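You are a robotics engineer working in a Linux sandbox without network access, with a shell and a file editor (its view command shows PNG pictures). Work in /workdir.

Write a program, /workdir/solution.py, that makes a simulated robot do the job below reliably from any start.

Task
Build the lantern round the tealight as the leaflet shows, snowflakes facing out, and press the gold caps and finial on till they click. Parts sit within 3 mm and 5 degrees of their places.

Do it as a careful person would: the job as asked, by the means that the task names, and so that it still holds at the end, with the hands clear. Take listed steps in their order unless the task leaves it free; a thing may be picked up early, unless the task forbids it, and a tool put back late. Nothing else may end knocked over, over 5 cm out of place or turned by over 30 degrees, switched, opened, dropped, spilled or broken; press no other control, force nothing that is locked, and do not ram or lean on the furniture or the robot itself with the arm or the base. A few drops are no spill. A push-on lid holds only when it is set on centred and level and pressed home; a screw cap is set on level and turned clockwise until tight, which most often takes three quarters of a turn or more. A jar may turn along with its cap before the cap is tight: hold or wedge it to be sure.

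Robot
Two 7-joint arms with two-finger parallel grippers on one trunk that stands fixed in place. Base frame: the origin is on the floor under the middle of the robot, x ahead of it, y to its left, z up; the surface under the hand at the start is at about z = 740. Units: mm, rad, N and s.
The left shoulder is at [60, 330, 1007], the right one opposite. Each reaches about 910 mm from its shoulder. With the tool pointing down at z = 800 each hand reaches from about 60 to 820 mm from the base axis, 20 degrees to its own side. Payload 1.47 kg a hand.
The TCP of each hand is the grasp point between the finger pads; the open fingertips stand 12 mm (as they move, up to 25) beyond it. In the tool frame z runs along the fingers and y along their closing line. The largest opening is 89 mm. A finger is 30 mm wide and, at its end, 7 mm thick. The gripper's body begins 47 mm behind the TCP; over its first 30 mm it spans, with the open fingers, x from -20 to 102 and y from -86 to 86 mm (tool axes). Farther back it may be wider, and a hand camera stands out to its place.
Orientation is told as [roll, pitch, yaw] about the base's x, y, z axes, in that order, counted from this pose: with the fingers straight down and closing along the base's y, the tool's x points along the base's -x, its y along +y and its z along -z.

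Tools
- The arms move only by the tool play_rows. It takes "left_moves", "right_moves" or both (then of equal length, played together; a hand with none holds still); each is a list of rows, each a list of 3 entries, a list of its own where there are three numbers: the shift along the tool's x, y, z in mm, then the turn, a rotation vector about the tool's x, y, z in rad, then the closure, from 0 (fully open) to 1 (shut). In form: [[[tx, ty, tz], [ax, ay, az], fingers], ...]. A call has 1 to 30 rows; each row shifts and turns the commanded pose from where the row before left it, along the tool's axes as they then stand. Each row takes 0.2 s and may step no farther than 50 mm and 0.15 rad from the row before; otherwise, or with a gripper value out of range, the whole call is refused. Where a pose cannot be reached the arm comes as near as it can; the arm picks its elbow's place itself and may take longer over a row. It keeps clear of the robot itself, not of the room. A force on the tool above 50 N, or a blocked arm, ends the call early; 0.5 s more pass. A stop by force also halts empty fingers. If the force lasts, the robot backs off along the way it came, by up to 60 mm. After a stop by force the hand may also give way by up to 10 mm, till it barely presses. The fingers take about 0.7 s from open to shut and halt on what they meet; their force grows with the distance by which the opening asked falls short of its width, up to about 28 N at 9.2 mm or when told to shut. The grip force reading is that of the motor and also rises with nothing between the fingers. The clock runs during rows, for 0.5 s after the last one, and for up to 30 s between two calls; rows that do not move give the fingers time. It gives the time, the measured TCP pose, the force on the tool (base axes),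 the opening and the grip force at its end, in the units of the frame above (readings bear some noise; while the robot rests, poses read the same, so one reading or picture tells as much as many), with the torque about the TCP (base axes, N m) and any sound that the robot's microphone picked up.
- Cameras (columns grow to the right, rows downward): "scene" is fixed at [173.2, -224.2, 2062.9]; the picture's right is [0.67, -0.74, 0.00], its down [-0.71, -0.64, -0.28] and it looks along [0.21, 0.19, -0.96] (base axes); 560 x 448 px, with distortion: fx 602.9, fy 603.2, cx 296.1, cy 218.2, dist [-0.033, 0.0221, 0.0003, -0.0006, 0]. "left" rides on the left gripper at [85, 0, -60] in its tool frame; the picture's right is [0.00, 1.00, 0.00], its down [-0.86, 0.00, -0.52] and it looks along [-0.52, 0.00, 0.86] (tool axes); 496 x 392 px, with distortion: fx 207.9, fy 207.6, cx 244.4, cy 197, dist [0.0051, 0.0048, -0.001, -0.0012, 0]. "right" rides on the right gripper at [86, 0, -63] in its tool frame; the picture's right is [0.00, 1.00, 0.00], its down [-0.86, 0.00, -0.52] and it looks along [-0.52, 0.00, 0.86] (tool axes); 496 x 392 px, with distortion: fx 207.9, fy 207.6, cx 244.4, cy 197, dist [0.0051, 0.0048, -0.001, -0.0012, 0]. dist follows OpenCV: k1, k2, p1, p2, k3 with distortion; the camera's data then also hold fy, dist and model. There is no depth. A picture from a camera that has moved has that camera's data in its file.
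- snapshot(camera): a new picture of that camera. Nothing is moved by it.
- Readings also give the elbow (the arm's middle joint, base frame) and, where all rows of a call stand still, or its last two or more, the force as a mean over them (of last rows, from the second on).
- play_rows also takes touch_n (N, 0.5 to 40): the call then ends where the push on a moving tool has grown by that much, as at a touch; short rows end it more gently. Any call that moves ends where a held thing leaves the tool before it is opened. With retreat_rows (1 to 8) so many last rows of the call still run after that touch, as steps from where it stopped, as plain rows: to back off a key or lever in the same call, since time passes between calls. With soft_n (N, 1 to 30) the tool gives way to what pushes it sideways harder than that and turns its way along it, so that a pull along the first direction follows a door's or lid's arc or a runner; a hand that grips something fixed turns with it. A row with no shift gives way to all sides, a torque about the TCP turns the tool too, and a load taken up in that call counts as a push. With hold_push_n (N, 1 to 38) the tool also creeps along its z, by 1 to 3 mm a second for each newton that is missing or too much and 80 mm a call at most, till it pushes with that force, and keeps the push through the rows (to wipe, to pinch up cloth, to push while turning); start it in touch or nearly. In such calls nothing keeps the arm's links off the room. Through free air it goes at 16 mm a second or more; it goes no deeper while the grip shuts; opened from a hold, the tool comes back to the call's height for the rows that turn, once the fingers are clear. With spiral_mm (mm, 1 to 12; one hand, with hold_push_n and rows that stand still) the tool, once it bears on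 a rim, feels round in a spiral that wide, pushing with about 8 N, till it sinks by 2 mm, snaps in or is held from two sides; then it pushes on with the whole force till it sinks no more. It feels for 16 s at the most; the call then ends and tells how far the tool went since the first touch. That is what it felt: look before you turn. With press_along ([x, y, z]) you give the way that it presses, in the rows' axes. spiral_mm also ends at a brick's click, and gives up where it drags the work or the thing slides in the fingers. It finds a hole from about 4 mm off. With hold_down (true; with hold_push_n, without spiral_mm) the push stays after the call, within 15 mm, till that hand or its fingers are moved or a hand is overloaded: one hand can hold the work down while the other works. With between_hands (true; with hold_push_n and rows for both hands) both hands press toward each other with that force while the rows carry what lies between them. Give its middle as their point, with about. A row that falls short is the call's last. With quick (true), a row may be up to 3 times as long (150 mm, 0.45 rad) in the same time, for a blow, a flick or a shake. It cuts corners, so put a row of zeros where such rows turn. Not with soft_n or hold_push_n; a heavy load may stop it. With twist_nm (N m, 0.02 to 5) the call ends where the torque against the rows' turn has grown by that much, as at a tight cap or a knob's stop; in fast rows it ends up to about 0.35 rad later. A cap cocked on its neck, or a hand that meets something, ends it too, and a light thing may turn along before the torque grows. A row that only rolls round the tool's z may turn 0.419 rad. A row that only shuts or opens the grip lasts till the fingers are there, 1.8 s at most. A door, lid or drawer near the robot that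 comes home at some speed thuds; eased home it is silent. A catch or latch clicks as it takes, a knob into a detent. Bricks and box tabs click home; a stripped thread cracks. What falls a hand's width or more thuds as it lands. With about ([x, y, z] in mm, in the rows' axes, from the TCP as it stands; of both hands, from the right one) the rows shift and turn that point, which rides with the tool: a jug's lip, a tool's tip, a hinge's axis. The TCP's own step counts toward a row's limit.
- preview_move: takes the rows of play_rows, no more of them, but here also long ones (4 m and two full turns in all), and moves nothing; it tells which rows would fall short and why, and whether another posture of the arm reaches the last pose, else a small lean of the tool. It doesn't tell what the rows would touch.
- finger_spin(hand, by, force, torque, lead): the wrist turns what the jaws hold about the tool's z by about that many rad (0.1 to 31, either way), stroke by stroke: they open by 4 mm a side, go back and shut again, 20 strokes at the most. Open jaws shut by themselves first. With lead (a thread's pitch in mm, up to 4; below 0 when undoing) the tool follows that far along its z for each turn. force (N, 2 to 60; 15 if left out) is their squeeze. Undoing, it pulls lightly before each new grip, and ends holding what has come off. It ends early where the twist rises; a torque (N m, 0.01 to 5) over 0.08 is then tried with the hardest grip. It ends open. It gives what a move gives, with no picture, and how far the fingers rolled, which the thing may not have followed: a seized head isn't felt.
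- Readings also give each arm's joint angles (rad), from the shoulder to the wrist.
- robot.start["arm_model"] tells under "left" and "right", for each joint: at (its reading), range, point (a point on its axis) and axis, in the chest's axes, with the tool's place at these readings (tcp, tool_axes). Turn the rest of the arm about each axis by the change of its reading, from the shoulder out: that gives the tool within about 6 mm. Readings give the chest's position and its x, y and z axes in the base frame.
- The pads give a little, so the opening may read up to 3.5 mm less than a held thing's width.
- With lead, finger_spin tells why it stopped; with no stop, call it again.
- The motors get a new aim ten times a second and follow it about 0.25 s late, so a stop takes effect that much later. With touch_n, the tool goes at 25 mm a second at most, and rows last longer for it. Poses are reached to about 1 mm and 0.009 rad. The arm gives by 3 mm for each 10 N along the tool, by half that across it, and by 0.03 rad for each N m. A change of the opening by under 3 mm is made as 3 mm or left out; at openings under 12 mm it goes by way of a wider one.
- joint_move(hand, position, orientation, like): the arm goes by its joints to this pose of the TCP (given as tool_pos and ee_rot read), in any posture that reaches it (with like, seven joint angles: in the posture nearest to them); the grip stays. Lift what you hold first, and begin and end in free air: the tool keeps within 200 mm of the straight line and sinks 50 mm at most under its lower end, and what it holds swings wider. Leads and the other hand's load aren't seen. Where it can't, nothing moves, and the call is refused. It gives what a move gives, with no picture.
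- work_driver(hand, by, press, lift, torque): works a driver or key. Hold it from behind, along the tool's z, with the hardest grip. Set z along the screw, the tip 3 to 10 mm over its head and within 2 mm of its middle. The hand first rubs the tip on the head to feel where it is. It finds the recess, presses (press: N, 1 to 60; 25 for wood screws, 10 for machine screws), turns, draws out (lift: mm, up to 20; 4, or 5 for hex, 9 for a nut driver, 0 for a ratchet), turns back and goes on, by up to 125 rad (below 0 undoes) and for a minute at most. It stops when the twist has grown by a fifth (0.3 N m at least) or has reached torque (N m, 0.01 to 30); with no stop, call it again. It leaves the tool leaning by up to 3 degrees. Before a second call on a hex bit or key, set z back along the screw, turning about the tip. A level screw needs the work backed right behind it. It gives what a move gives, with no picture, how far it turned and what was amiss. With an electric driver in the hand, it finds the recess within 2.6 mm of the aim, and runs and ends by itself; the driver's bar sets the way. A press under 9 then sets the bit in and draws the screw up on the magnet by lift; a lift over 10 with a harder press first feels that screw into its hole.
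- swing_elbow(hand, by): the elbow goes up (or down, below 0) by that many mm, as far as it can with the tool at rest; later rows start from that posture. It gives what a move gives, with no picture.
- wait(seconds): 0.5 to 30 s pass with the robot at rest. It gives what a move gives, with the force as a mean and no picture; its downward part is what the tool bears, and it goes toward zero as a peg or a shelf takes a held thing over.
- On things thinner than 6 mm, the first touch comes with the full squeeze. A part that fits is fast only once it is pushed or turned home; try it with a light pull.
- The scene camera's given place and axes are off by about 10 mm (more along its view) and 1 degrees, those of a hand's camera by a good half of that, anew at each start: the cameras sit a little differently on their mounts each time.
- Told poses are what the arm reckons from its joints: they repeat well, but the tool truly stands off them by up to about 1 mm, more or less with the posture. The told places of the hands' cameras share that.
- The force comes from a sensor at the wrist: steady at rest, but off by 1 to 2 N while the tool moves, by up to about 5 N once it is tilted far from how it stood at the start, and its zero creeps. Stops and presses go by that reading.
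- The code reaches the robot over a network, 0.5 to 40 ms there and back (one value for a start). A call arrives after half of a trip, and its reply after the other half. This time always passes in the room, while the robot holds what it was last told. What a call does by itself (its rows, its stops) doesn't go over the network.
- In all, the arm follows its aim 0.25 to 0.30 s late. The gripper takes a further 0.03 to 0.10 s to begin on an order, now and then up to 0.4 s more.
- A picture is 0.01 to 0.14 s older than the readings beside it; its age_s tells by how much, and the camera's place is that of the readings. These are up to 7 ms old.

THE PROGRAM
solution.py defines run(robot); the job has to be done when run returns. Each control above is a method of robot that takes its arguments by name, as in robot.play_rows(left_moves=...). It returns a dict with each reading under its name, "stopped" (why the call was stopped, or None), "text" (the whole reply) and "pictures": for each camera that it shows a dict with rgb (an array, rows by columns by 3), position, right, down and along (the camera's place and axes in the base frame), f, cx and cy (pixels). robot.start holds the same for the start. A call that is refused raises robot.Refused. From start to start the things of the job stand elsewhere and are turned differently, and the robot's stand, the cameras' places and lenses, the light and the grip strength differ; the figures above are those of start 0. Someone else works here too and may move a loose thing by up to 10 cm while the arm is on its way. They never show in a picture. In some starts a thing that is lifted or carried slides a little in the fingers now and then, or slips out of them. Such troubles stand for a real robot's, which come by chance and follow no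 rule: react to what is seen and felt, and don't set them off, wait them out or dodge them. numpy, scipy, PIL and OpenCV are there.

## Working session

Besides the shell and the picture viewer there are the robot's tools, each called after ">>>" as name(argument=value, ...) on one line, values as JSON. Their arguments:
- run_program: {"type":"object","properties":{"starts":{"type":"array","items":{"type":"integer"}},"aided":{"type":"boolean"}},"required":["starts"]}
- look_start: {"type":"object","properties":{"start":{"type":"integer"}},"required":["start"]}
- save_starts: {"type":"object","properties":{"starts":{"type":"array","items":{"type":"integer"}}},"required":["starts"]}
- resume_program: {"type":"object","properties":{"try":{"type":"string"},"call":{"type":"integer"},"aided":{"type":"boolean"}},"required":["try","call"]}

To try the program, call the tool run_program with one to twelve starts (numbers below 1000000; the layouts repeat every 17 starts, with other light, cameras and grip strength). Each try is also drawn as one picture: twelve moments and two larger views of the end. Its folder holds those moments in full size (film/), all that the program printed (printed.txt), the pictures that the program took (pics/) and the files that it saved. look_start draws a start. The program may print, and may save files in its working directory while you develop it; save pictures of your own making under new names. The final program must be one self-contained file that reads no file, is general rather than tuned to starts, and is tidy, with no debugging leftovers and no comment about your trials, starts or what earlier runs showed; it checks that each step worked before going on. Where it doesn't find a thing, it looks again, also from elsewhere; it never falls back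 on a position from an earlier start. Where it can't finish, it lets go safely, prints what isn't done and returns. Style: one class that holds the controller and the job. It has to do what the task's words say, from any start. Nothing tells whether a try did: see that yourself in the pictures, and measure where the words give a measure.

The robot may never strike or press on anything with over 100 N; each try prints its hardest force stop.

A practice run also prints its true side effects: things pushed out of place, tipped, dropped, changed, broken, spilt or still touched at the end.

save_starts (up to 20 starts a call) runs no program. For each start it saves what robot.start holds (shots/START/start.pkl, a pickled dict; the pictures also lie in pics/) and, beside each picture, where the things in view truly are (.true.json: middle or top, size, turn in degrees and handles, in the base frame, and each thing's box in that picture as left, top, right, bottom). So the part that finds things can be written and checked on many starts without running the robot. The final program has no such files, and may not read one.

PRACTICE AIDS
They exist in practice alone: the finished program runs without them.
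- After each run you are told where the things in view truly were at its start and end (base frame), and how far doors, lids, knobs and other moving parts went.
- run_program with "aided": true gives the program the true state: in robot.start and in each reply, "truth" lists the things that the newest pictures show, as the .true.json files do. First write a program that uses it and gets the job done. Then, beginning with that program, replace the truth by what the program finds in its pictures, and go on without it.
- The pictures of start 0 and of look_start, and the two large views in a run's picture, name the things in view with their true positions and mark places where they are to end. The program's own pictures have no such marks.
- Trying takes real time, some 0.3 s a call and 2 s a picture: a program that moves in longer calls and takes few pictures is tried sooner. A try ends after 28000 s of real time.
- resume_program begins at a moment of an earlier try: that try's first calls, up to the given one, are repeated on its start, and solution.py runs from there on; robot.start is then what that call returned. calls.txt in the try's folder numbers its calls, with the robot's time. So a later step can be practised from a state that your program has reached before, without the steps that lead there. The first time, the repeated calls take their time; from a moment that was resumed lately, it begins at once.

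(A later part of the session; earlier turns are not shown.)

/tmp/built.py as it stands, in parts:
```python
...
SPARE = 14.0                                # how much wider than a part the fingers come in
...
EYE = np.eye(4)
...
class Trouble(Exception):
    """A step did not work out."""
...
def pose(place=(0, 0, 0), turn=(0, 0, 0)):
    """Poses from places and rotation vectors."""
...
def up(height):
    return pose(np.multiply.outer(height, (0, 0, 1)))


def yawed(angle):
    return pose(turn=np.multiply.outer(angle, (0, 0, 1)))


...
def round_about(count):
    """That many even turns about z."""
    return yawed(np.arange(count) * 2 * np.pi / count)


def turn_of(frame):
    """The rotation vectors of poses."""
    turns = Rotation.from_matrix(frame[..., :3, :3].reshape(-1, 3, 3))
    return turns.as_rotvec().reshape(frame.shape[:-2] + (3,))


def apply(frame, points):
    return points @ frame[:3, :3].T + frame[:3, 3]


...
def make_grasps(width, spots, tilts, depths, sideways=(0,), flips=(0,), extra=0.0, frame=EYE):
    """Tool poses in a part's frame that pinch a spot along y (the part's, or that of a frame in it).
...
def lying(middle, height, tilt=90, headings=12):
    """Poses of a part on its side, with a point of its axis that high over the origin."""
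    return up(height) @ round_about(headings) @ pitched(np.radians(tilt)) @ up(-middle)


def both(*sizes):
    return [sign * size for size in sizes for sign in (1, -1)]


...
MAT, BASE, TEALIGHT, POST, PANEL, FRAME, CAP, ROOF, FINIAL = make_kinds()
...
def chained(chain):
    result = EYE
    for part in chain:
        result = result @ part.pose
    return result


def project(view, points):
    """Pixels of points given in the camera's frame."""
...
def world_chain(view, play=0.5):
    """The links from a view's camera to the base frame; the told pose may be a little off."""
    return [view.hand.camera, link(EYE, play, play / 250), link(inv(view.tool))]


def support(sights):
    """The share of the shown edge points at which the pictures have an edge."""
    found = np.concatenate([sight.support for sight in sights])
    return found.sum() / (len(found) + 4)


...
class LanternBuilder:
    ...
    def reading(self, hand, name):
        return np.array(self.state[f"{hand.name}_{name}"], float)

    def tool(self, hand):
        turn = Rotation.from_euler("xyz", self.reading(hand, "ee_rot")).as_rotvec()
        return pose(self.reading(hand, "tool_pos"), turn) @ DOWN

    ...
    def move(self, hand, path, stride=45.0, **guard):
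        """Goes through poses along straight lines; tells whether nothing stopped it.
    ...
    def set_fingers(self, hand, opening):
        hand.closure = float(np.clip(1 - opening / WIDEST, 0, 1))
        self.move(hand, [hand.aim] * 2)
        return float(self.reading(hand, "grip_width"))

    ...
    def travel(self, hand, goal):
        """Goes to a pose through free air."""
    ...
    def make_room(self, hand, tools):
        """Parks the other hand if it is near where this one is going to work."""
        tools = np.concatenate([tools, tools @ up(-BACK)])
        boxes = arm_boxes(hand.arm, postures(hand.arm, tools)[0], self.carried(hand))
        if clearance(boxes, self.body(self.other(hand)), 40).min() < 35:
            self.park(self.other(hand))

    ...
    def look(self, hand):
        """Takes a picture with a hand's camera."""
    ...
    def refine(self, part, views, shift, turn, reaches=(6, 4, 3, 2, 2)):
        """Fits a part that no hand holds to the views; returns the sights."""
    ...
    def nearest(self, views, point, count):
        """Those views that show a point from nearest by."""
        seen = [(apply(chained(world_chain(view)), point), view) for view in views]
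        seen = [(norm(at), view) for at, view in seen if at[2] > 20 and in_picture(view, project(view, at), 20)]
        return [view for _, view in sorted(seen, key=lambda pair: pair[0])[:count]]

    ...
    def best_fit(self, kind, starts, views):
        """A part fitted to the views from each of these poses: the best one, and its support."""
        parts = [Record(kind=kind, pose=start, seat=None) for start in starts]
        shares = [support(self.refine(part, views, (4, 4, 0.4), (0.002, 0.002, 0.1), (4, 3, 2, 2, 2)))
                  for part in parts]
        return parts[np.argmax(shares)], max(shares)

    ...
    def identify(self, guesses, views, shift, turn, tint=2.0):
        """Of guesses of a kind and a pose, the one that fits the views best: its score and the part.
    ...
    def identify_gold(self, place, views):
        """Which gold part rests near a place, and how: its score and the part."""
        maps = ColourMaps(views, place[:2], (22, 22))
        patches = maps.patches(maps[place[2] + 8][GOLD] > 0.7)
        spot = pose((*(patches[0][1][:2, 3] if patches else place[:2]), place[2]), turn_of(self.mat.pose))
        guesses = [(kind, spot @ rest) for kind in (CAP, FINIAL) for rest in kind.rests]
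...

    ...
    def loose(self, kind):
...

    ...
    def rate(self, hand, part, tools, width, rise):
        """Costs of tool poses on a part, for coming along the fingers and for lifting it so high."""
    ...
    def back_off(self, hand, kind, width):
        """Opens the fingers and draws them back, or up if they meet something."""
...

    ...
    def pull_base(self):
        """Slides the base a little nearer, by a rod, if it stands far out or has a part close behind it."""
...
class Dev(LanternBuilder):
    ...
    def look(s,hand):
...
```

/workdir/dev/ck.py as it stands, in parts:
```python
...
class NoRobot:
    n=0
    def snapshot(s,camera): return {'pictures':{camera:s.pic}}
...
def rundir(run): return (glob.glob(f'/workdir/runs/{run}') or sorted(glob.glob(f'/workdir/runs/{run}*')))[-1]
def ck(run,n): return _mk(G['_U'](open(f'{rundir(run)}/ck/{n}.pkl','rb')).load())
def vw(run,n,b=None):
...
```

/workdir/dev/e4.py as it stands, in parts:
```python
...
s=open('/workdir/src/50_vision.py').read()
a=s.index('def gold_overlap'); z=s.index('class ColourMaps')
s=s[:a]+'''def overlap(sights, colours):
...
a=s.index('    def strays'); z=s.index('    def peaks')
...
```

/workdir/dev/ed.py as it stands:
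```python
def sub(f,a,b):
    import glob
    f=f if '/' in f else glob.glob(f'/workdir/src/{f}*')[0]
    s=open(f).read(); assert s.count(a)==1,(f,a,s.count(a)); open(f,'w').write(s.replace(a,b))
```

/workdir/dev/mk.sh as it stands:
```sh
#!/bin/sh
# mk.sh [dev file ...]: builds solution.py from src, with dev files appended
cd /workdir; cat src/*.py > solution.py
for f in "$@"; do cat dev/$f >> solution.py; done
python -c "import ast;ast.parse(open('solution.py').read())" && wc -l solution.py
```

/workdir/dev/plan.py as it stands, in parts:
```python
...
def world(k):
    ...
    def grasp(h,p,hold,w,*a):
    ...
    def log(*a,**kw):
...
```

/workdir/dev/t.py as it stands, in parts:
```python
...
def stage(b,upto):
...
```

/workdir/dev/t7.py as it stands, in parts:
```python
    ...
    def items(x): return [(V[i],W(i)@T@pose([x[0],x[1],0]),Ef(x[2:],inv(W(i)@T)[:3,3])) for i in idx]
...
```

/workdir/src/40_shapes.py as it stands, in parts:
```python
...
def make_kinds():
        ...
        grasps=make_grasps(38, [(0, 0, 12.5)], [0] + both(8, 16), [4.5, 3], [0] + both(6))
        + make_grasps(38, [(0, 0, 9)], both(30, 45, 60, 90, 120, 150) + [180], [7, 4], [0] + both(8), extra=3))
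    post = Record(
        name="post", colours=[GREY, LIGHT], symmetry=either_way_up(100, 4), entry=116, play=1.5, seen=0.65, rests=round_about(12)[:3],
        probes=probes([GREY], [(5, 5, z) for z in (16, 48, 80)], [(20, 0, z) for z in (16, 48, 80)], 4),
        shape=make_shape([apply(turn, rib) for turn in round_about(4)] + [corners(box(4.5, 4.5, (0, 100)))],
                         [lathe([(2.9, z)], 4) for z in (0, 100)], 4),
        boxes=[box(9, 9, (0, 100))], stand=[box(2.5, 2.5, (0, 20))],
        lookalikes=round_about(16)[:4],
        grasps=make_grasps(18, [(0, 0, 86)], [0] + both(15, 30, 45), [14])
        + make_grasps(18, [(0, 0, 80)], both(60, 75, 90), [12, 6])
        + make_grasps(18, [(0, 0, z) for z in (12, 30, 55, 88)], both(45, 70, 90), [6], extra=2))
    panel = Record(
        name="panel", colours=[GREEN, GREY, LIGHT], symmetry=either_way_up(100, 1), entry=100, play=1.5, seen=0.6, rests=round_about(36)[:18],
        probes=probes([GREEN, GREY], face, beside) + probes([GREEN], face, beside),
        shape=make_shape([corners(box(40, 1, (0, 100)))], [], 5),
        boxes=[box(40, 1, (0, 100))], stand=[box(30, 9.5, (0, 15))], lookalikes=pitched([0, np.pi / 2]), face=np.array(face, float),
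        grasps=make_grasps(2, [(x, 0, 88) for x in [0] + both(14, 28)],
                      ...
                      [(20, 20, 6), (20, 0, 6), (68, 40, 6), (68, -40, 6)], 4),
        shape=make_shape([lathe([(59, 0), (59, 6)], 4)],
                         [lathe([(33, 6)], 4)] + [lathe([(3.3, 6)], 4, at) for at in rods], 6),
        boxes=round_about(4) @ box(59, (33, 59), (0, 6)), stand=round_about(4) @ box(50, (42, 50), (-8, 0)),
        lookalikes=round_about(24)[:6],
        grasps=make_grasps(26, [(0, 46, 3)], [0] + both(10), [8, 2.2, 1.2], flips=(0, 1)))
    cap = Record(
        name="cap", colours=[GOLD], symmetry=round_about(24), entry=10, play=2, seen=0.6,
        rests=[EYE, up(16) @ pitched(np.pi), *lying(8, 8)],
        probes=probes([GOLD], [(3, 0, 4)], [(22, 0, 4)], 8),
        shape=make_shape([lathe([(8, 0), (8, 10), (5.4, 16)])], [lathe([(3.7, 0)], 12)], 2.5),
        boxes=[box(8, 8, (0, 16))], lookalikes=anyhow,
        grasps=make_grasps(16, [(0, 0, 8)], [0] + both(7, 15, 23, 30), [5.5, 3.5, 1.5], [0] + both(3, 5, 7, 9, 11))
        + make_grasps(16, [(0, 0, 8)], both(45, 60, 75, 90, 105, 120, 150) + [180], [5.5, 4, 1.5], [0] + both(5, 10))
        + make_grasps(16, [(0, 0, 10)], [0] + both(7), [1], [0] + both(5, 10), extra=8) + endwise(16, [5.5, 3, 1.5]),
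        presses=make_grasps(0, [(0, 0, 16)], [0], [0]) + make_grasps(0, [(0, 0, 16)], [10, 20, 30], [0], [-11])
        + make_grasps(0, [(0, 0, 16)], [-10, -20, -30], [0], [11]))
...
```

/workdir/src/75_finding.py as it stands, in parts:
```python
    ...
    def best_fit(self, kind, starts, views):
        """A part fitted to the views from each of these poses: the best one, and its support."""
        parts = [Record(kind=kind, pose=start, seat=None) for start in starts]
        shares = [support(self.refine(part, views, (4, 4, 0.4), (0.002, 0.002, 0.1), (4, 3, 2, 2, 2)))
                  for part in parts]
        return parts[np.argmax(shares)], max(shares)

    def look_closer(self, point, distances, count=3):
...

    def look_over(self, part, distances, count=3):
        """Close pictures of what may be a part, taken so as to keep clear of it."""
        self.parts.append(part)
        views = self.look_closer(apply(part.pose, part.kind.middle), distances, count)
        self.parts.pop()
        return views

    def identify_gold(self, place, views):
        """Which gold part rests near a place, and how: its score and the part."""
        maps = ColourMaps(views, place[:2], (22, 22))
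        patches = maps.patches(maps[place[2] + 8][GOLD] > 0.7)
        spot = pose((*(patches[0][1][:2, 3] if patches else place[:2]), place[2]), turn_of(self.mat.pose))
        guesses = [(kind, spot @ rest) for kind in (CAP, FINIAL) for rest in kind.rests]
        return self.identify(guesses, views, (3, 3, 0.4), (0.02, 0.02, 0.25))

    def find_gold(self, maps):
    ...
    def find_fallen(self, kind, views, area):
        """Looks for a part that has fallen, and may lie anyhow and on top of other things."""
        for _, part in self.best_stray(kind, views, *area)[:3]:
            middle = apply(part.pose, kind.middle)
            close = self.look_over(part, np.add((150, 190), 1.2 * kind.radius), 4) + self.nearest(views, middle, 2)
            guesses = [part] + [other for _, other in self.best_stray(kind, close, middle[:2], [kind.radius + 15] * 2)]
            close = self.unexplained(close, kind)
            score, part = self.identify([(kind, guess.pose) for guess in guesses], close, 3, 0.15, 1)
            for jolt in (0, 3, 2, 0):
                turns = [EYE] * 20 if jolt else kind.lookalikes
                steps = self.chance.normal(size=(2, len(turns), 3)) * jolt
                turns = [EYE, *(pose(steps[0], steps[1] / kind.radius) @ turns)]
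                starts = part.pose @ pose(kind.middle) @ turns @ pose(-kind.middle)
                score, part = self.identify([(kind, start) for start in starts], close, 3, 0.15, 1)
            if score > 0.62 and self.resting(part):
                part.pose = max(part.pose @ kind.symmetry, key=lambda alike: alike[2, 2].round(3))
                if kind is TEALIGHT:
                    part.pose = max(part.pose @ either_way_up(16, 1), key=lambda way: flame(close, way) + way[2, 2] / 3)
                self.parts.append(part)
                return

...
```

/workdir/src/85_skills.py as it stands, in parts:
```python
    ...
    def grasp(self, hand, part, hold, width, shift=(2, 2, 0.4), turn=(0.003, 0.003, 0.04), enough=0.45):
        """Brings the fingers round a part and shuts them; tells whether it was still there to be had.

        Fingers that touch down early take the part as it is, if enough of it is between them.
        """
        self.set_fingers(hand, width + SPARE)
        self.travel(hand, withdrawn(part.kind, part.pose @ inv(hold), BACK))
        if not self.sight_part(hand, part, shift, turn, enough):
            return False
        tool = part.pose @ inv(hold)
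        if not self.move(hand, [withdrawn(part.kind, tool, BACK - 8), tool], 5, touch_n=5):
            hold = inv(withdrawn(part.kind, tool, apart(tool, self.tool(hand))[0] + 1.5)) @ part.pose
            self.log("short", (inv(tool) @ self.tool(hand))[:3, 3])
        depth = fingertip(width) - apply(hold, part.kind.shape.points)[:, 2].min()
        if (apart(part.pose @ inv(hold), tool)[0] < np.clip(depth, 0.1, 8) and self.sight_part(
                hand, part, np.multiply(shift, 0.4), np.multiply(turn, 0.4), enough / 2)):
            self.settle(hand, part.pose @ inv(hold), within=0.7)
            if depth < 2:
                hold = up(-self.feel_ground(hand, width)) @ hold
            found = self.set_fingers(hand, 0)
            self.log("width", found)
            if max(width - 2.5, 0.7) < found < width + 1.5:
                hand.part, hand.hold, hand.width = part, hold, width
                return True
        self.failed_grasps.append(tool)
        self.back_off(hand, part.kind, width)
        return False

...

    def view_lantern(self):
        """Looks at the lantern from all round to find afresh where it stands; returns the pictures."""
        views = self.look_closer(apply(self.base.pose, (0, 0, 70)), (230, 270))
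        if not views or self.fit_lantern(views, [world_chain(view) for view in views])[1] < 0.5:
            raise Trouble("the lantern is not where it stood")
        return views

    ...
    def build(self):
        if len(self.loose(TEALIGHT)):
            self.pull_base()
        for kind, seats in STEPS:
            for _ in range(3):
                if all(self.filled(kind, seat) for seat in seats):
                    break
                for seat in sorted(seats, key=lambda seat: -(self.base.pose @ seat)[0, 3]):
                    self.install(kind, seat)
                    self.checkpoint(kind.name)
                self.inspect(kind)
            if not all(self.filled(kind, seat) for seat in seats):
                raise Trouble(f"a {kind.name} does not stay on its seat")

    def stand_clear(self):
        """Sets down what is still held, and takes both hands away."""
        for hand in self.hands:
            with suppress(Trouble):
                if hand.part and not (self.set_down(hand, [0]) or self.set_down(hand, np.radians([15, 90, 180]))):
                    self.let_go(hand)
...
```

```bash
cd /workdir/dev && cat > /tmp/e.py <<'EOF'
from ed import sub
sub('40','''        lookalikes=round_about(16)[:4],
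''','''        lookalikes=round_about(16)[:4], ribs=make_grasps(18, [(0, 0, 100)], [0] + both(10, 20), [10], both(19)),
''')
sub('85','            if depth < 2:\n','            if part.kind is PANEL and depth < 2:\n')
sub('85','''    def view_lantern(self):''','''    def twist(self, hand, post):
        """By how much a hand's camera sees a post turned on its rod; the post's pose follows."""
        view, square, fits = self.look(hand), self.base.pose @ post.seat, []
        for start in square @ yawed([0] + both(0.1)):
            post.pose = start
            fits.append((support(self.refine(post, [view], (1, 1, 0.4), (0.004, 0.004, 0.06), (3, 2, 2, 2))), post.pose))
        share, post.pose = max(fits, key=lambda each: each[0])
        self.log("twist", hand.name, square[:3, 3], share, [(round(float(s), 2), round(float(np.degrees(turn_of(inv(square) @ p)[2])), 1)) for s, p in fits], sights=self.refine(Record(kind=POST, pose=post.pose), [view], 0.01, 0.0001, (2,)) and None)
        return turn_of(inv(square) @ post.pose)[2]

    def square_up(self, post):
        """Turns a post back by its outer ribs if the panels have twisted it on its rod."""
        tools = np.concatenate([post.pose @ round_about(4) @ rib.tool for rib in POST.ribs])
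        cost = np.array([self.rate(hand, post, tools, 18, 0) for hand in self.hands])
        cost += np.repeat([rib.cost for rib in POST.ribs], 4)
        which, best = np.unravel_index(cost.argmin(), cost.shape)
        hand, hold = self.hands[which], inv(tools[best]) @ post.pose
        self.log("square", hand.name, cost.min(), tools[best][:3, 2], tools[best][:3, 0])
        for _ in range(3 * np.isfinite(cost.min())):
            self.make_room(hand, [tools[best]])
            self.set_fingers(hand, 18 + SPARE)
            self.travel(hand, tools[best] @ up(-25))
            if abs(self.twist(hand, post)) < 0.035:
                break
            if self.grasp(hand, post, hold, 18, (1, 1, 0.4)):
                hand.part = None
                twist = turn_of(inv(self.base.pose @ post.seat) @ self.tool(hand) @ hold)[2]
                self.move(hand, [hand.aim @ hold @ yawed(-twist) @ inv(hold)] * 2)
                self.log("turned", float(np.degrees(twist)), self.reading(hand, "wrist_force"))
                self.back_off(hand, POST, 18)

    def view_lantern(self):''')
sub('85','''                raise Trouble(f"a {kind.name} does not stay on its seat")
''','''                raise Trouble(f"a {kind.name} does not stay on its seat")
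            for post in [part for part in self.parts if part.kind is POST and kind is PANEL]:
                with suppress(Trouble):
                    self.square_up(post)
                post.pose = self.base.pose @ post.seat
                self.checkpoint("squared")
''')
EOF
python /tmp/e.py
cat > yawlog.py <<'EOF'
class YawDev(Dev):
    def yaws(s,tag):
        T={}
        for cam in ('scene',):
            for t in s.robot.r.snapshot(camera=cam).get('truth') or []:
                if ('post' in t['name'] and t['centre'][2]>810) or 'base' in t['name']: T[t['name'],tuple(t['centre'])]=t
        s.robot.n+=1
        b=[t['yaw'] for k,t in T.items() if 'base' in k[0]]
        s.log('TRUE',tag,b,[(int(k[1][0]),int(k[1][1]),(t['yaw']+45)%90-45) for k,t in sorted(T.items(),key=lambda kt:(round(kt[0][1][0]/46),kt[0][1][1])) if 'post' in k[0]])
    def checkpoint(s,tag):
        if tag not in('stock','tealight','post'): s.yaws(tag)
        Dev.checkpoint(s,tag)
    def twist(s,hand,post):
        r=Dev.twist(s,hand,post)
        s.log('  true',[(t['yaw']+45)%90-45 for t in s.robot.last.get('truth') or [] if 'post' in t['name'] and norm(np.array(t['centre'][:2])-post.pose[:2,3])<10],float(np.degrees(turn_of(s.base.pose)[2])))
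        return r
def run(robot):
    b=YawDev(robot)
    try: b.run(); b.yaws('end')
    except Exception: b.log(traceback.format_exc()); raise
    b.log('END',f"t{b.state['time']:.0f} real{_time.time()-b.t0:.0f}")
EOF
grep "== CK" ../runs/027_start40/log.txt | tr '\n' ';'; echo; grep -n "at seat panel" ../runs/027_start40/log.txt | cut -c1-60; tail -3 ../runs/027_start40/calls.txt | cut -c1-100; cat plan.py | head -40
```

```text
98 == CK stock t199 real253;116 == CK tealight t228 real297;140 == CK post t273 real359;156 == CK post t305 real413;176 == CK post t338 real483;215 == CK post t410 real566;242 == CK panel t463 real646;265 == CK panel t507 real716;284 == CK panel t542 real778;303 == CK panel t583 real844;418 == CK crown frame t805 real1090;454 == CK cap t870 real1213;479 == CK cap t917 real1308;505 == CK cap t963 real1418;540 == CK cap t1025 real1537;567 == CK roof t1072 real1598;611 == CK finial t1163 real1765;
145:310 at seat panel 0.84 [-0.3 -0.5  0. ] [0.75, 0.62]
149:310 at seat panel 0.92 [ 0.9 -0.3 -0. ] [0.61, 0.59]
153:310 at seat panel 0.94 [ 0.7 -0.2  0.3] [0.85, 0.82]
157:310 at seat panel 0.80 [0.2 0.  1. ] [0.61, 0.62]
616 1172.2 s play_rows
617 1172.3 s snapshot
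618 1176.1 s play_rows
# kinematic dry run of the whole job on true layouts
from data import *
import time,sys,warnings
warnings.simplefilter('ignore')
load('truth.py'); globals().update({k:v for k,v in G.items() if not k.startswith('__')})
np.set_printoptions(precision=1)
def world(k):
    b0,views,d=calibrated(k)
    try: fur,mat=pickle.load(open(f'/tmp/fur{k}.pkl','rb'))
    except Exception:
        for h in b0.hands: h.white=table_colour([v for v in views[:8] if v.hand is h])
        b0.map_room(views,740); b0.refine(b0.mat,views,(4,4,0.2),(0.0005,0.0005,0.02),(4,3,2,2))
        fur,mat=np.concatenate([b0.furniture,b0.mat.pose@MAT.boxes]),b0.mat.pose; pickle.dump((fur,mat),open(f'/tmp/fur{k}.pkl','wb'))
    r=Mock(k); b=LanternBuilder(r); truth_world(b,d['truth']); b.furniture=fur; b.mat=Record(kind=MAT,pose=mat)
    b.holders=np.concatenate([p.pose@p.kind.stand for p in b.parts if p.kind in(POST,PANEL,FRAME)])
    for p in b.parts:
        if p.kind is CAP and p.pose[2,2]>0.99: p.pose=pose(p.pose[:3,3],turn_of(mat))
    b.look=lambda h:None; b.sight_part=lambda *a:True
    b.measure=lambda h,v,*a:Record(base=b.base.pose,sure=True)
    g=b.grasp
    def grasp(h,p,hold,w,*a):
        r.minw[h.name]=w; return g(h,p,hold,w,*a)
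    b.grasp=grasp
    def press(h,forces,c): b.clicks+=len(forces)>2
    low=b.lower; b.lower=lambda h,*a:low(h,*a) and h.part is not None
    b.press=press; b.checkpoint=lambda t:0
    r.st['stopped']=None
    def lose(p):
        t=p.pose; tilt=np.arccos(np.clip(t[2,2],-1,1)); hd=np.arctan2(t[1,2],t[0,2])
        p.pose=pose((*t[:2,3],748))@(p.kind.rests[0] if tilt<0.7 else yawed(hd)@up(p.kind.widths[0]/2)@pitched(np.pi/2)@up(-p.kind.middle[2]))
    b.lose=lose; b.view_lantern=lambda:0; b.inspect=lambda k:0
    return b,r
if __name__=='__main__':
  for k in map(int,sys.argv[1:]):
    b,r=world(k); t0=time.time(); L=[]
    def log(*a,**kw):
        if a[0]=='choice': L.append(f"{a[1][:3]}{a[2][0].upper()}{a[3]:.0f}"+'*'*bool(a[-1]))
        elif a[0]=='press home': L.append(f'p{a[1][0].upper()}{np.degrees(np.arccos(-a[3][2])):.0f}')
        elif a[0] in('set down','hand over'): L.append(a[0].replace(' ',''))
        elif a[0]=='TROUBLE' and (not L or L[-1]!=f'[{a[1]}]'): L.append(f'[{a[1]}]')Traceback (most recent call last):
  File "/tmp/e.py", line 1, in <module>
    from ed import sub
ModuleNotFoundError: No module named 'ed'
```

```bash
cd /workdir/dev && sed -i 's/, sights=self.refine(Record(kind=POST, pose=post.pose), \[view\], 0.01, 0.0001, (2,)) and None)/)/' /tmp/e.py && PYTHONPATH=. python /tmp/e.py && sed -n 40,60p plan.py; cat > /tmp/sq.py <<'EOF'
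from t import *
for k in (0,1,3,9,11,10):
    b,r=world(k); b.log=lambda *a,**k:0; b.pull_base(); stage(b,FRAME); b.twist=lambda h,p:0.0
    L=[]; b.log=lambda *a,**k:L.append(a)
    for p in [p for p in b.parts if p.kind is POST]:
        try: b.square_up(p)
        except Trouble as t: L.append(('T',t))
    print(k,b.base.pose[:2,3],[(a[1][0],round(a[2],1),a[3].round(1).tolist(),a[4].round().tolist()) if a[0]=='square' else a for a in L])
EOF
PYTHONPATH=. python /tmp/sq.py
```

```text
        elif a[0]=='TROUBLE' and (not L or L[-1]!=f'[{a[1]}]'): L.append(f'[{a[1]}]')
    b.log=log
    fw=b.find_way
    def find_way(h,g,c):
        try: return fw(h,g,c)
        except Trouble: L.append('~'); raise
    b.find_way=find_way
    try: b.build()
    except Trouble as t: L.append('FAILED')
    print(k,' '.join(L),f"t{r.st['time']:.0f} cpu{time.time()-t0:.0f}",flush=True)Traceback (most recent call last):
  File "/tmp/sq.py", line 1, in <module>
    from t import *
  File "/workdir/dev/t.py", line 1, in <module>
    from plan import *
  File "/workdir/dev/plan.py", line 2, in <module>
    from data import *
  File "/workdir/dev/data.py", line 2, in <module>
    import cv2
ModuleNotFoundError: No module named 'cv2'
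```

```bash
cd /workdir/dev && echo $PYTHONPATH; cp /tmp/sq.py sq.py; python sq.py; grep -c square_up ../src/85_skills.py
```

```text
0 [522. -20.] [('l', np.float64(3.5), [0.0, 0.0, -1.0], [-0.0, -1.0, 0.0]), ('l', np.float64(3.5), [0.0, 0.0, -1.0], [-0.0, -1.0, 0.0]), ('l', np.float64(3.4), [0.0, 0.0, -1.0], [-0.0, -1.0, 0.0]), ('l', np.float64(3.5), [0.0, 0.0, -1.0], [-0.0, -1.0, 0.0])]
1 [ 672. -170.] [('r', np.float64(3.6), [0.0, 0.0, -1.0], [0.0, 1.0, 0.0]), ('r', np.float64(3.5), [0.0, 0.0, -1.0], [0.0, 1.0, 0.0]), ('r', np.float64(3.4), [0.0, 0.0, -1.0], [0.0, 1.0, 0.0]), ('r', np.float64(3.5), [0.0, 0.0, -1.0], [0.0, 1.0, 0.0])]
3 [ 482. -120.] [('l', np.float64(3.5), [0.0, 0.0, -1.0], [0.0, -1.0, 0.0]), ('l', np.float64(3.5), [0.0, 0.0, -1.0], [0.0, -1.0, 0.0]), ('l', np.float64(3.4), [0.0, 0.0, -1.0], [0.0, -1.0, 0.0]), ('l', np.float64(3.5), [0.0, 0.0, -1.0], [0.0, -1.0, 0.0])]
9 [ 672. -120.] [('r', np.float64(3.9), [0.0, 0.0, -1.0], [1.0, -0.0, 0.0]), ('r', np.float64(3.5), [0.0, 0.0, -1.0], [1.0, -0.0, 0.0]), ('r', np.float64(3.4), [0.0, 0.0, -1.0], [1.0, -0.0, 0.0]), ('r', np.float64(3.4), [0.0, 0.0, -1.0], [1.0, -0.0, 0.0])]
11 [672. -70.] [('r', np.float64(4.3), [0.2, 0.0, -1.0], [1.0, 0.0, 0.0]), ('r', np.float64(3.4), [0.0, 0.0, -1.0], [1.0, -0.0, 0.0]), ('r', np.float64(3.5), [0.0, 0.0, -1.0], [1.0, 0.0, 0.0]), ('r', np.float64(3.5), [0.0, 0.0, -1.0], [1.0, -0.0, 0.0])]
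10 [622.  30.] [('l', np.float64(3.5), [0.0, 0.0, -1.0], [0.0, -1.0, 0.0]), ('l', np.float64(3.5), [0.0, 0.0, -1.0], [0.0, -1.0, 0.0]), ('l', np.float64(3.4), [0.0, 0.0, -1.0], [0.0, -1.0, 0.0]), ('l', np.float64(3.7), [0.0, 0.0, -1.0], [1.0, 0.0, 0.0])]
2
```

```bash
cd /workdir && echo /workdir/runs/027_start40/ck/303.pkl > dev/resume.txt && sh dev/mk.sh devlib.py yawlog.py
```

```text
2202 solution.py
```

>>> resume_program(try="027_start40", call=303, aided=true)

```text
start 40: the program ran to its end; ended at 962 s after 192 calls; force stops 0; side effects: none; picture: runs/030_start40/film.png
truly, at the start (base frame, mm): battery tealight middle [443.0, -52.0, 765.0], turned 88.0 degrees; grooved post middle [455.0, 230.0, 798.0], turned -90.0 degrees; snowflake panel middle [589.0, 205.0, 798.0], turned -90.0 degrees; grooved post middle [455.0, 175.0, 798.0], turned -90.0 degrees; snowflake panel middle [589.0, 90.0, 798.0], turned -90.0 degrees; grooved post middle [455.0, 120.0, 798.0], turned -90.0 degrees; snowflake panel middle [679.0, 205.0, 798.0], turned -90.0 degrees; grooved post middle [455.0, 65.0, 798.0], turned -90.0 degrees; snowflake panel middle [679.0, 90.0, 798.0], turned -90.0 degrees; crown frame middle [684.0, -214.0, 758.0], turned -13.0 degrees; lantern roof middle [655.0, -360.0, 774.0], turned -90.0 degrees; corner cap middle [385.0, -299.0, 748.0], turned 78.0 degrees; corner cap middle [720.0, -396.0, 756.0], turned -106.0 degrees; corner cap middle [513.0, -333.0, 756.0], turned -20.0 degrees; corner cap middle [445.0, -355.0, 756.0], turned -90.0 degrees; pointed finial middle [410.0, -98.0, 758.0], turned 110.0 degrees
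truly, at the end (base frame, mm): grooved post middle [656.0, -24.0, 815.0], turned -91.0 degrees; snowflake panel middle [610.0, -25.0, 815.0], turned -179.0 degrees; crown frame middle [684.0, -214.0, 758.0], turned -13.0 degrees; corner cap middle [385.0, -299.0, 748.0], turned 78.0 degrees; corner cap middle [513.0, -333.0, 756.0], turned -20.0 degrees; corner cap middle [445.0, -355.0, 756.0], turned -90.0 degrees; pointed finial middle [411.0, -99.0, 758.0], turned 22.0 degrees
Not finished: the crown frame was not where it had been seen. Not in place: crown frame, cap, cap, cap, cap, roof, finial.
```

```bash
cd /workdir && cut -c1-190 runs/030_start40/log.txt | grep -v "identify\|lantern\|found" | head -70
```

```text
303 square left 3.59 [ 0.  0. -1.] [ 0. -1. -0.]
306 twist left [656.3 -24.4 764.1] 0.73 [(0.73, 6.3), (0.72, 6.6), (0.63, -7.0)]
306   true [7.0] 0.00
309 sight post left 0.75 122 0.59 0.01
311 sight post left 0.84 109 0.49 0.00
313 width 17.90
314 turned 7.23 [0.  0.6 0.3]
319 twist left [656.3 -24.4 764.1] 0.84 [(0.84, -2.3), (0.82, -1.8), (0.83, -2.7)]
319   true [-2.0] 0.00
322 sight post left 0.80 128 0.42 0.00
324 sight post left 0.72 124 0.27 0.01
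325 width 17.90
326 turned -2.40 [-0.3  0.5  0.3]
331 twist left [656.3 -24.4 764.1] 0.71 [(0.7, -0.9), (0.71, -0.5), (0.7, -6.1)]
331   true [-1.0] 0.00
332 TRUE squared [-90.0] [(565, -116, 0.0), (565, -25, 0.0), (656, -116, 1.0), (656, -24, -1.0)]
332 == CK squared t614 real36
332 square right 3.89 [ 0.  0. -1.] [-0.  1.  0.]
336 twist right [ 656.3 -116.4  764.1] 0.75 [(0.74, 0.3), (0.75, 1.2), (0.74, -0.3)]
336   true [1.0] 0.00
337 TRUE squared [] [(565, -116, 0.0), (565, -25, 0.0), (656, -116, 1.0), (656, -24, -1.0)]
337 == CK squared t624 real44
337 square right 3.49 [ 0.  0. -1.] [-0.  1.  0.]
340 twist right [564.3 -24.4 764.1] 0.97 [(0.97, 0.1), (0.97, 0.4), (0.9, -3.7)]
340   true [0.0] 0.00
341 TRUE squared [-90.0] [(565, -116, 0.0), (565, -25, 0.0), (656, -116, 1.0), (656, -24, -1.0)]
341 == CK squared t628 real47
341 square right 3.48 [ 0.  0. -1.] [-0.  1.  0.]
344 twist right [ 564.3 -116.4  764.1] 0.78 [(0.78, -0.6), (0.78, 0.1), (0.78, -2.5)]
344   true [0.0] 0.00
345 TRUE squared [-90.0] [(565, -116, 0.0), (565, -25, 0.0), (656, -116, 1.0), (656, -24, -1.0)]
345 == CK squared t631 real51
345 choice crown frame right 1.29 [ 683.  -214.   755.8] z [ 0. -0. -1.] 
348 sight crown frame right 0.42 152 1.17 0.00
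348 TROUBLE the crown frame was not where it had been seen
356 at seat crown frame 0.32 [-0.4  0.3 -0.1] [0.34, 0.32]
356 choice crown frame right 1.46 [ 684.1 -214.3  755.8] z [ 0. -0. -1.] 
359 sight crown frame right 0.36 151 0.63 0.02
359 TROUBLE the crown frame was not where it had been seen
367 at seat crown frame 0.34 [-0.3  0.3  0. ] [0.35, 0.35]
367 choice crown frame right 1.23 [ 684.  -214.2  755.9] z [ 0. -0. -1.] 
370 sight crown frame right 0.45 151 0.52 0.01
371 short [-0.2  0.7 -4.4]
373 TROUBLE the crown frame was not where it had been seen
381 at seat crown frame 0.31 [ 0.5 -0.6 -1.2] [0.34, 0.31]
430 at seat crown frame 0.38 [-0.6  0.1  7.8] [0.45, 0.47]
430 choice crown frame right 1.64 [ 683.9 -214.3  756. ] z [ 0. -0. -1.] 
433 sight crown frame right 0.38 152 0.36 0.01
433 TROUBLE the crown frame was not where it had been seen
441 at seat crown frame 0.34 [-0.6  0.5 -2. ] [0.3, 0.29]
490 at seat crown frame 0.38 [-0.3 -0.   7.7] [0.44, 0.43]
490 choice crown frame right 1.58 [ 683.7 -214.2  756. ] z [ 0. -0. -1.] 
493 sight crown frame right 0.38 152 0.16 0.02
493 TROUBLE the crown frame was not where it had been seen
495 TRUE end [] [(565, -116, 0.0), (656, -116, 1.0), (656, -24, -1.0)]
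495 END t962 real384
```

```bash
cd /workdir/dev && python - <<'EOF'
import cv2,glob,numpy as np
from ck import *
fs=sorted(glob.glob('../runs/030_start40/ov/0348*')+glob.glob('../runs/030_start40/ov/0370*'))
b,v=vw('030_start40',348)
ims=[cv2.resize(cv2.imread(f),(392,392)) for f in fs]+[v.rgb[...,::-1]]
cv2.imwrite('../pics/a.png',np.hstack(ims))
EOF
```

```text
(no output)
```

View /workdir/pics/a.png

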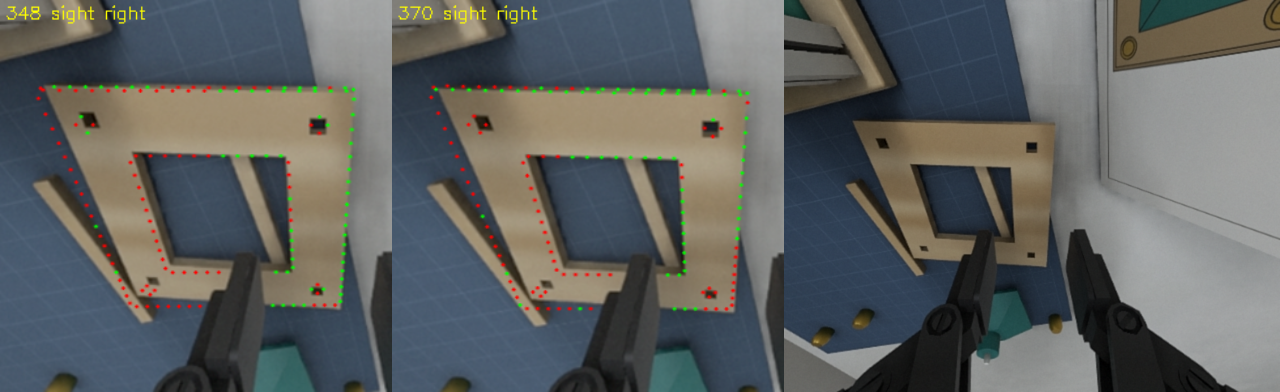

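```bash
cd /workdir/dev && grep -h "found crown" ../runs/027_start*/log.txt ../runs/030_start40/log.txt | cut -c1-70 | head -24; grep -n "TROUBLE\|SLID\|choice\|sight \|identify" ../runs/027_start34/log.txt | tail -42 | cut -c1-150
```

```text
50 found crown frame [ 605.7 -179.7  756. ] 1.82 0.90 0.90
52 found crown frame [ 755.8 -329.6  755.5] 1.78 0.89 0.89
50 found crown frame [ 605.9 -280.3  756.4] 1.71 0.84 0.84
49 found crown frame [ 538.2 -284.8  756.2] 1.61 0.84 0.84
49 found crown frame [ 655.5 -279.5  756.1] 1.83 0.93 0.93
56 found crown frame [ 637.8 -208.5  755.6] 1.23 0.52 0.64
311 found crown frame [ 637.3 -207.9  755. ] 1.27 0.59 0.63
56 found crown frame [ 684.5 -214.5  755.3] 1.19 0.46 0.49
98 found crown frame [ 683.  -214.   755.8] 1.44 0.74 0.74
321 found crown frame [ 684.  -214.   755.9] 1.29 0.61 0.61
335 found crown frame [ 683.7 -214.1  755.9] 1.36 0.63 0.63
352 found crown frame [ 684.1 -214.   755.5] 1.30 0.58 0.51
386 found crown frame [ 684.  -214.5  756.2] 1.41 0.71 0.71
398 found crown frame [ 684.1 -214.1  755.8] 1.32 0.61 0.61
51 found crown frame [ 705.2 -230.   755.8] 1.84 0.92 0.92
50 found crown frame [ 654.  -247.   756.2] 1.80 0.90 0.90
50 found crown frame [ 754.9 -279.8  756.2] 1.79 0.87 0.87
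51 found crown frame [ 694.6 -136.   755.8] 1.79 0.91 0.91
51 found crown frame [ 754.7 -229.7  756.6] 1.77 0.89 0.89
356 found crown frame [ 684.1 -214.3  755.8] 1.31 0.61 0.61
367 found crown frame [ 684.  -214.2  755.9] 1.30 0.61 0.61
387 found crown frame [ 684.  -214.   755.3] 1.20 0.52 0.51
430 found crown frame [ 683.9 -214.3  756. ] 1.36 0.70 0.70
447 found crown frame [ 685.1 -214.8  755.8] 1.20 0.53 0.49
265:501 identify [484.5  27.7 879.6] cap0/79:0.10
266:501 identify [484.3  27.7 883.6] cap0/56:0.09
267:501 identify [484.3  27.6 886.1] cap0/174:0.08
269:501 identify [477.7 -65.1 878.1] cap0/-46:0.16
270:501 identify [477.4 -63.6 884.1] cap0/108:0.15
271:501 identify [477.2 -64.  886.3] cap0/138:0.21
273:507 identify [ 548.5 -229.2  755.3] cap89/41:0.71 cap90/-144:0.69 cap1/-72:0.68 cap90/178:0.68 cap90/-33:0.68 cap91/-20:0.66 cap90/149:0.66 cap91/
274:507 choice cap left 10.49 [ 348.3 -115.2  747.1] z [-0.1  0.1 -1. ] detour
275:510 sight cap left 0.72 61 1.24 0.03
276:512 sight cap left 0.39 62 0.72 0.00
285:524 choice cap right 34.74 [ 542.5 -234.4  755.2] z [-0.4 -0.3 -0.9] detour
286:527 sight cap right 0.41 40 1.68 0.00
287:527 TROUBLE the cap was not where it had been seen
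288:536 identify [477.2 -65.2 876.7] cap0/-90:0.16
289:536 identify [477.9 -63.5 883.9] cap0/-19:0.16
290:536 identify [477.4 -63.5 886.4] cap0/161:0.16
292:542 identify [ 547.2 -228.4  755.2] cap91/-16:0.72 cap90/-149:0.71 cap90/-120:0.71 cap91/52:0.71 cap89/164:0.69 cap89/-33:0.68 cap89/44:0.67 cap90
293:542 choice cap right 40.77 [ 539.6 -226.2  755.3] z [ 0.   0.2 -1. ] detour
294:545 sight cap right 0.39 45 0.76 0.01
295:545 TROUBLE the cap was not where it had been seen
296:553 identify [476.5 -63.9 881. ] cap0/-177:0.17
297:553 identify [476.5 -64.1 881.7] cap0/2:0.15
298:553 identify [476.9 -64.1 883.6] cap0/69:0.16
300:559 identify [ 547.6 -230.5  755.5] cap89/-143:0.75 cap90/-93:0.72 cap90/-123:0.71 cap90/46:0.70 cap90/47:0.70 cap90/5:0.69 cap89/-167:0.67 cap180
301:559 choice cap right 7.60 [ 554.  -225.7  755.4] z [-0. -0. -1.] 
302:563 sight cap right 0.54 50 3.33 0.01
303:565 sight cap right 0.30 49 1.04 0.00
305:568 TROUBLE the cap was not where it had been seen
306:576 identify [477.6 -63.8 877.6] cap0/-33:0.14
307:576 identify [477.5 -63.8 880.9] cap0/-10:0.16
308:576 identify [476.7 -64.2 885.9] cap0/-119:0.15
310:582 identify [ 549.3 -232.7  755.3] cap90/-162:0.75 cap89/-176:0.74 cap90/-23:0.70 cap90/-7:0.69 cap179/120:0.69 cap90/168:0.68 cap90/-114:0.68 ca
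311:582 choice cap right 10.20 [ 556.9 -230.3  755.3] z [ 0. -0. -1.] 
312:585 sight cap right 0.41 54 0.07 0.00
313:585 TROUBLE the cap was not where it had been seen
314:593 identify [477.2 -64.5 877.6] cap0/39:0.07
315:593 identify [477.1 -64.  881.1] cap0/-1:0.09
316:593 identify [477.2 -63.9 886.5] cap0/47:0.07
318:600 identify [ 549.4 -232.8  755. ] cap89/-170:0.77 cap89/-171:0.76 cap90/-24:0.72 cap89/165:0.72 cap178/103:0.70 cap90/31:0.69 cap90/-117:0.67 ca
319:600 choice cap right 9.41 [ 557.3 -231.4  754.9] z [-0. -0. -1.] 
320:603 sight cap right 0.41 54 0.15 0.01
321:603 TROUBLE the cap was not where it had been seen
```

```bash
cd /workdir/dev && python - <<'EOF'
import cv2,glob,numpy as np
from ck import *
run='027_start34'
fs=sorted(int(f.split('/')[-1][:-4]) for f in glob.glob(rundir(run)+'/vw/*.pkl'))
print([f for f in fs if 560<f<605])
ims=[]
for n in (565,578,580,582,585,603):
    b,v=vw(run,n); p=project(v,apply(chained(world_chain(v)),np.array([549,-234,757.]))).astype(int)
    im=np.pad((255*(v.rgb/255)**0.7).astype(np.uint8),((50,50),(50,50),(0,0)))[p[1]+10:p[1]+90,p[0]+10:p[0]+90]
    ims.append(cv2.resize(im,(220,220),interpolation=cv2.INTER_CUBIC))
cv2.imwrite('../pics/a.png',np.hstack(ims)[...,::-1])
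EOF
```

```text
[563, 565, 570, 572, 574, 576, 578, 580, 582, 585, 587, 589, 591, 593, 595, 598, 600, 603]
```

View /workdir/pics/a.png

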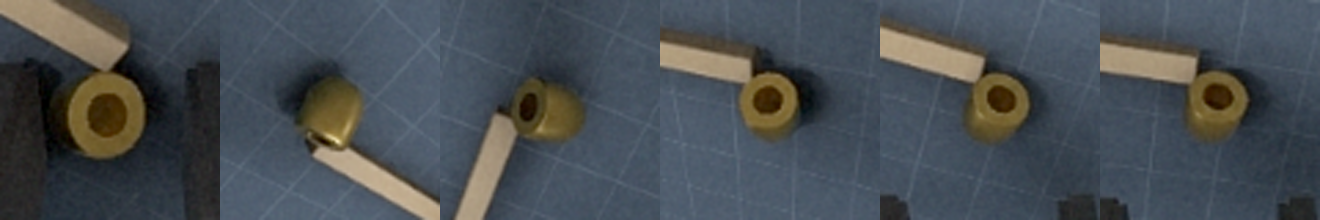

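```bash
cd /workdir/dev && cat > e.py <<'EOF'
from ed import sub
sub('40','*lying(8, 8)],','*lying(8, 8), *lying(8, 8.1, 113)],')
sub('75','''        return parts[np.argmax(shares)], max(shares)
''','''        level = parts[np.argmax(shares)]
        tilted = Record(**vars(level))
        share = support(self.refine(tilted, views, 3, 0.08, (6, 4, 3, 2, 2))) if kind in (FRAME, ROOF) else 0
        return (tilted, share) if share > max(max(shares) + 0.08, 0.7) else (level, max(shares))
''')
sub('75','''        return self.identify(guesses, views, (3, 3, 0.4), (0.02, 0.02, 0.25))
''','''        score, part = self.identify(guesses, views, (3, 3, 0.4), (0.02, 0.02, 0.25))
        if 0.5 < score < 0.8:
            better, other = self.shake_fit(part, views, 2)
            if better > max(score + 0.06, 0.75):
                return better, other
        return score, part
''')
sub('75','''            for jolt in (0, 3, 2, 0):
                turns = [EYE] * 20 if jolt else kind.lookalikes
                steps = self.chance.normal(size=(2, len(turns), 3)) * jolt
                turns = [EYE, *(pose(steps[0], steps[1] / kind.radius) @ turns)]
                starts = part.pose @ pose(kind.middle) @ turns @ pose(-kind.middle)
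                score, part = self.identify([(kind, start) for start in starts], close, 3, 0.15, 1)
''','''            score, part = self.shake_fit(part, close, 1)
''')
sub('75','''    def look_over(self''','''    def shake_fit(self, part, views, tint):
        """Fits a part freely from poses that look like its own or lie near it: the best score and the part."""
        kind = part.kind
        for jolt in (0, 3, 2, 0):
            turns = [EYE] * 20 if jolt else kind.lookalikes
            steps = self.chance.normal(size=(2, len(turns), 3)) * jolt
            turns = [EYE, *(pose(steps[0], steps[1] / kind.radius) @ turns)]
            starts = part.pose @ pose(kind.middle) @ turns @ pose(-kind.middle)
            score, part = self.identify([(kind, start) for start in starts], views, 3, 0.15, tint)
        return score, part

    def look_over(self''')
EOF
python e.py && cat > g.py <<'EOF'
from ck import *
import time
np.set_printoptions(precision=2)
run='027_start34'
for ns in ((578,580,582),(595,598,600),(538,540,542)):
    b,_=vw(run,ns[-1]); b.parts.pop(); V=[vw(run,n,b)[1] for n in ns]; b.log=lambda *a,**k:print('  ',*a[:6])
    t=time.time(); s,p=b.identify_gold(np.array([549,-233,747.5]),V); print(s,time.time()-t)
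    b.log=lambda *a,**k:0; s,p=b.shake_fit(p,V,2); print(' shaken',s,np.degrees(np.arccos(p.pose[2,2])),time.time()-t)
for run,n in (('027_start40',56),('027_start39',56),('027_start41',51)):
    fs=sorted(int(f.split('/')[-1][:-4]) for f in glob.glob(rundir(run)+'/vw/*.pkl'))
    c=sorted(int(f.split('/')[-1][:-4]) for f in glob.glob(rundir(run)+'/ck/*.pkl'))[0]
    b=ck(run,c); fr=b.loose(FRAME)[0]; b.parts.remove(fr) if 0 else None; b.parts=[p for p in b.parts if p is not fr]; b.holders=b.holders[:0]
    V=[vw(run,f,b)[1] for f in fs[:22]]
    p,s=b.best_fit(FRAME,[fr.pose],b.nearest(V,fr.pose[:3,3],10)); print(run,s,apply(p.pose,FRAME.middle),p.pose[:3,2])
EOF
python g.py
```

```text
   identify [ 548.49 -233.66  755.59] cap116/179:0.83 cap115/179:0.81 cap90/-162:0.76 cap89/-180:0.73
0.8268159342247856 0.8979172706604004
 shaken 0.8420836064931179 119.02436487914736 3.4609830379486084
   identify [ 548.48 -233.79  755.48] cap113/-177:0.81 cap112/-178:0.80 cap115/168:0.78 cap89/-172:0.77
0.809508772075617 0.8925032615661621
 shaken 0.8180952216006513 118.12746573547743 3.534120798110962
   identify [ 547.38 -228.12  755.37] cap114/179:0.74 cap114/40:0.73 cap113/165:0.73 cap113/41:0.73
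   identify [ 546.68 -230.44  756.76] cap131/-177:0.82 cap131/-177:0.82 cap117/178:0.74 cap152/105:0.74
   identify [ 546.69 -230.56  756.86] cap131/-177:0.82 cap130/-177:0.82 cap131/-177:0.82 cap131/-177:0.81
   identify [ 546.69 -230.58  756.87] cap131/-177:0.82 cap131/-177:0.82 cap131/-177:0.82 cap131/-177:0.82
   identify [ 546.69 -230.58  756.86] cap131/-177:0.82 cap131/-177:0.82 cap131/-177:0.82 cap45/-33:0.79
0.819416322585454 4.190149784088135
 shaken 0.8134268559249553 130.7580238984207 7.473088502883911
027_start40 0.878561736770692 [ 683.76 -214.17  757.97] [-0.1  0.   1. ]
027_start39 0.9024896265560166 [ 638.21 -209.53  756.44] [-0.01  0.09  1.  ]
027_start41 0.9203860072376358 [ 705.22 -230.    758.85] [-0.  0.  1.]
```

```bash
cd /workdir/runs && grep -H -A12 "DROPPED panel" 025_*/log.txt 026_*/log.txt | grep -E "DROPPED|TROUBLE|choice|felt|width|nudge|hand over" | cut -c1-120 | head -30; echo; grep -n "TROUBLE\|choice\|nudge\|green" 027_start35/log.txt | tail -14 | cut -c1-120; grep identify 027_start35/log.txt | tail -2 | cut -c1-100
```

```text
025_start12/log.txt:307 DROPPED panel [655.9 -19.  951.9]
025_start12/log.txt-308 TROUBLE the panel slipped out of the fingers
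025_start12/log.txt:327 DROPPED panel [603.5  79.2 966.8]
025_start12/log.txt-328 TROUBLE the panel slipped out of the fingers
025_start12/log.txt:403 DROPPED panel [619.   44.2 961.7]
025_start12/log.txt-404 TROUBLE the panel slipped out of the fingers
025_start12/log.txt:472 DROPPED panel [640.3 152.  926.9]
025_start12/log.txt-473 TROUBLE the panel slipped out of the fingers
026_start0/log.txt:250 DROPPED panel [ 553.2  -18.5 1024. ]
026_start0/log.txt-251 TROUBLE the panel slipped out of the fingers
026_start4/log.txt:250 DROPPED panel [ 658.3 -120.2  950.7]
026_start4/log.txt-251 TROUBLE the panel slipped out of the fingers
026_start4/log.txt:268 DROPPED panel [611.3 -73.7 931.6]
026_start4/log.txt-269 TROUBLE the panel slipped out of the fingers
026_start7/log.txt:221 DROPPED panel [695.9 -62.8 993.3]
026_start7/log.txt-222 TROUBLE the panel slipped out of the fingers
026_start7/log.txt:290 DROPPED panel [ 661.7 -114.1  931.1]
026_start7/log.txt-291 TROUBLE the panel slipped out of the fingers

73:183 choice post right 0.28 [555.4 131.4 747.2] z [-0.  0. -1.] 
82:202 choice post right 0.19 [555.7  76.3 747.3] z [ 0.  0. -1.] 
108:227 choice panel right 2.77 [689.4  -9.3 748. ] z [ 0. -0. -1.] 
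112:236 TROUBLE the panel slipped out of the fingers
141:273 green -2.22
142:273 TROUBLE a panel cannot be taken hold of where it is seen
168:304 green 2.44
169:304 TROUBLE a panel cannot be taken hold of where it is seen
196:335 green 2.00
197:335 TROUBLE a panel cannot be taken hold of where it is seen
228:367 green 2.22
229:367 TROUBLE a panel cannot be taken hold of where it is seen
255:400 green 2.37
256:400 TROUBLE a panel cannot be taken hold of where it is seen
400 identify [729.7 -10.6 764.2] pan90/0:0.98 pan90/0:0.98 pan90/0:0.98 pan90/0:0.98 pan90/0:0.98 pa
400 identify [729.7 -10.6 764.2] pan90/0:0.98 pan90/0:0.98 pan96/90:0.57
```

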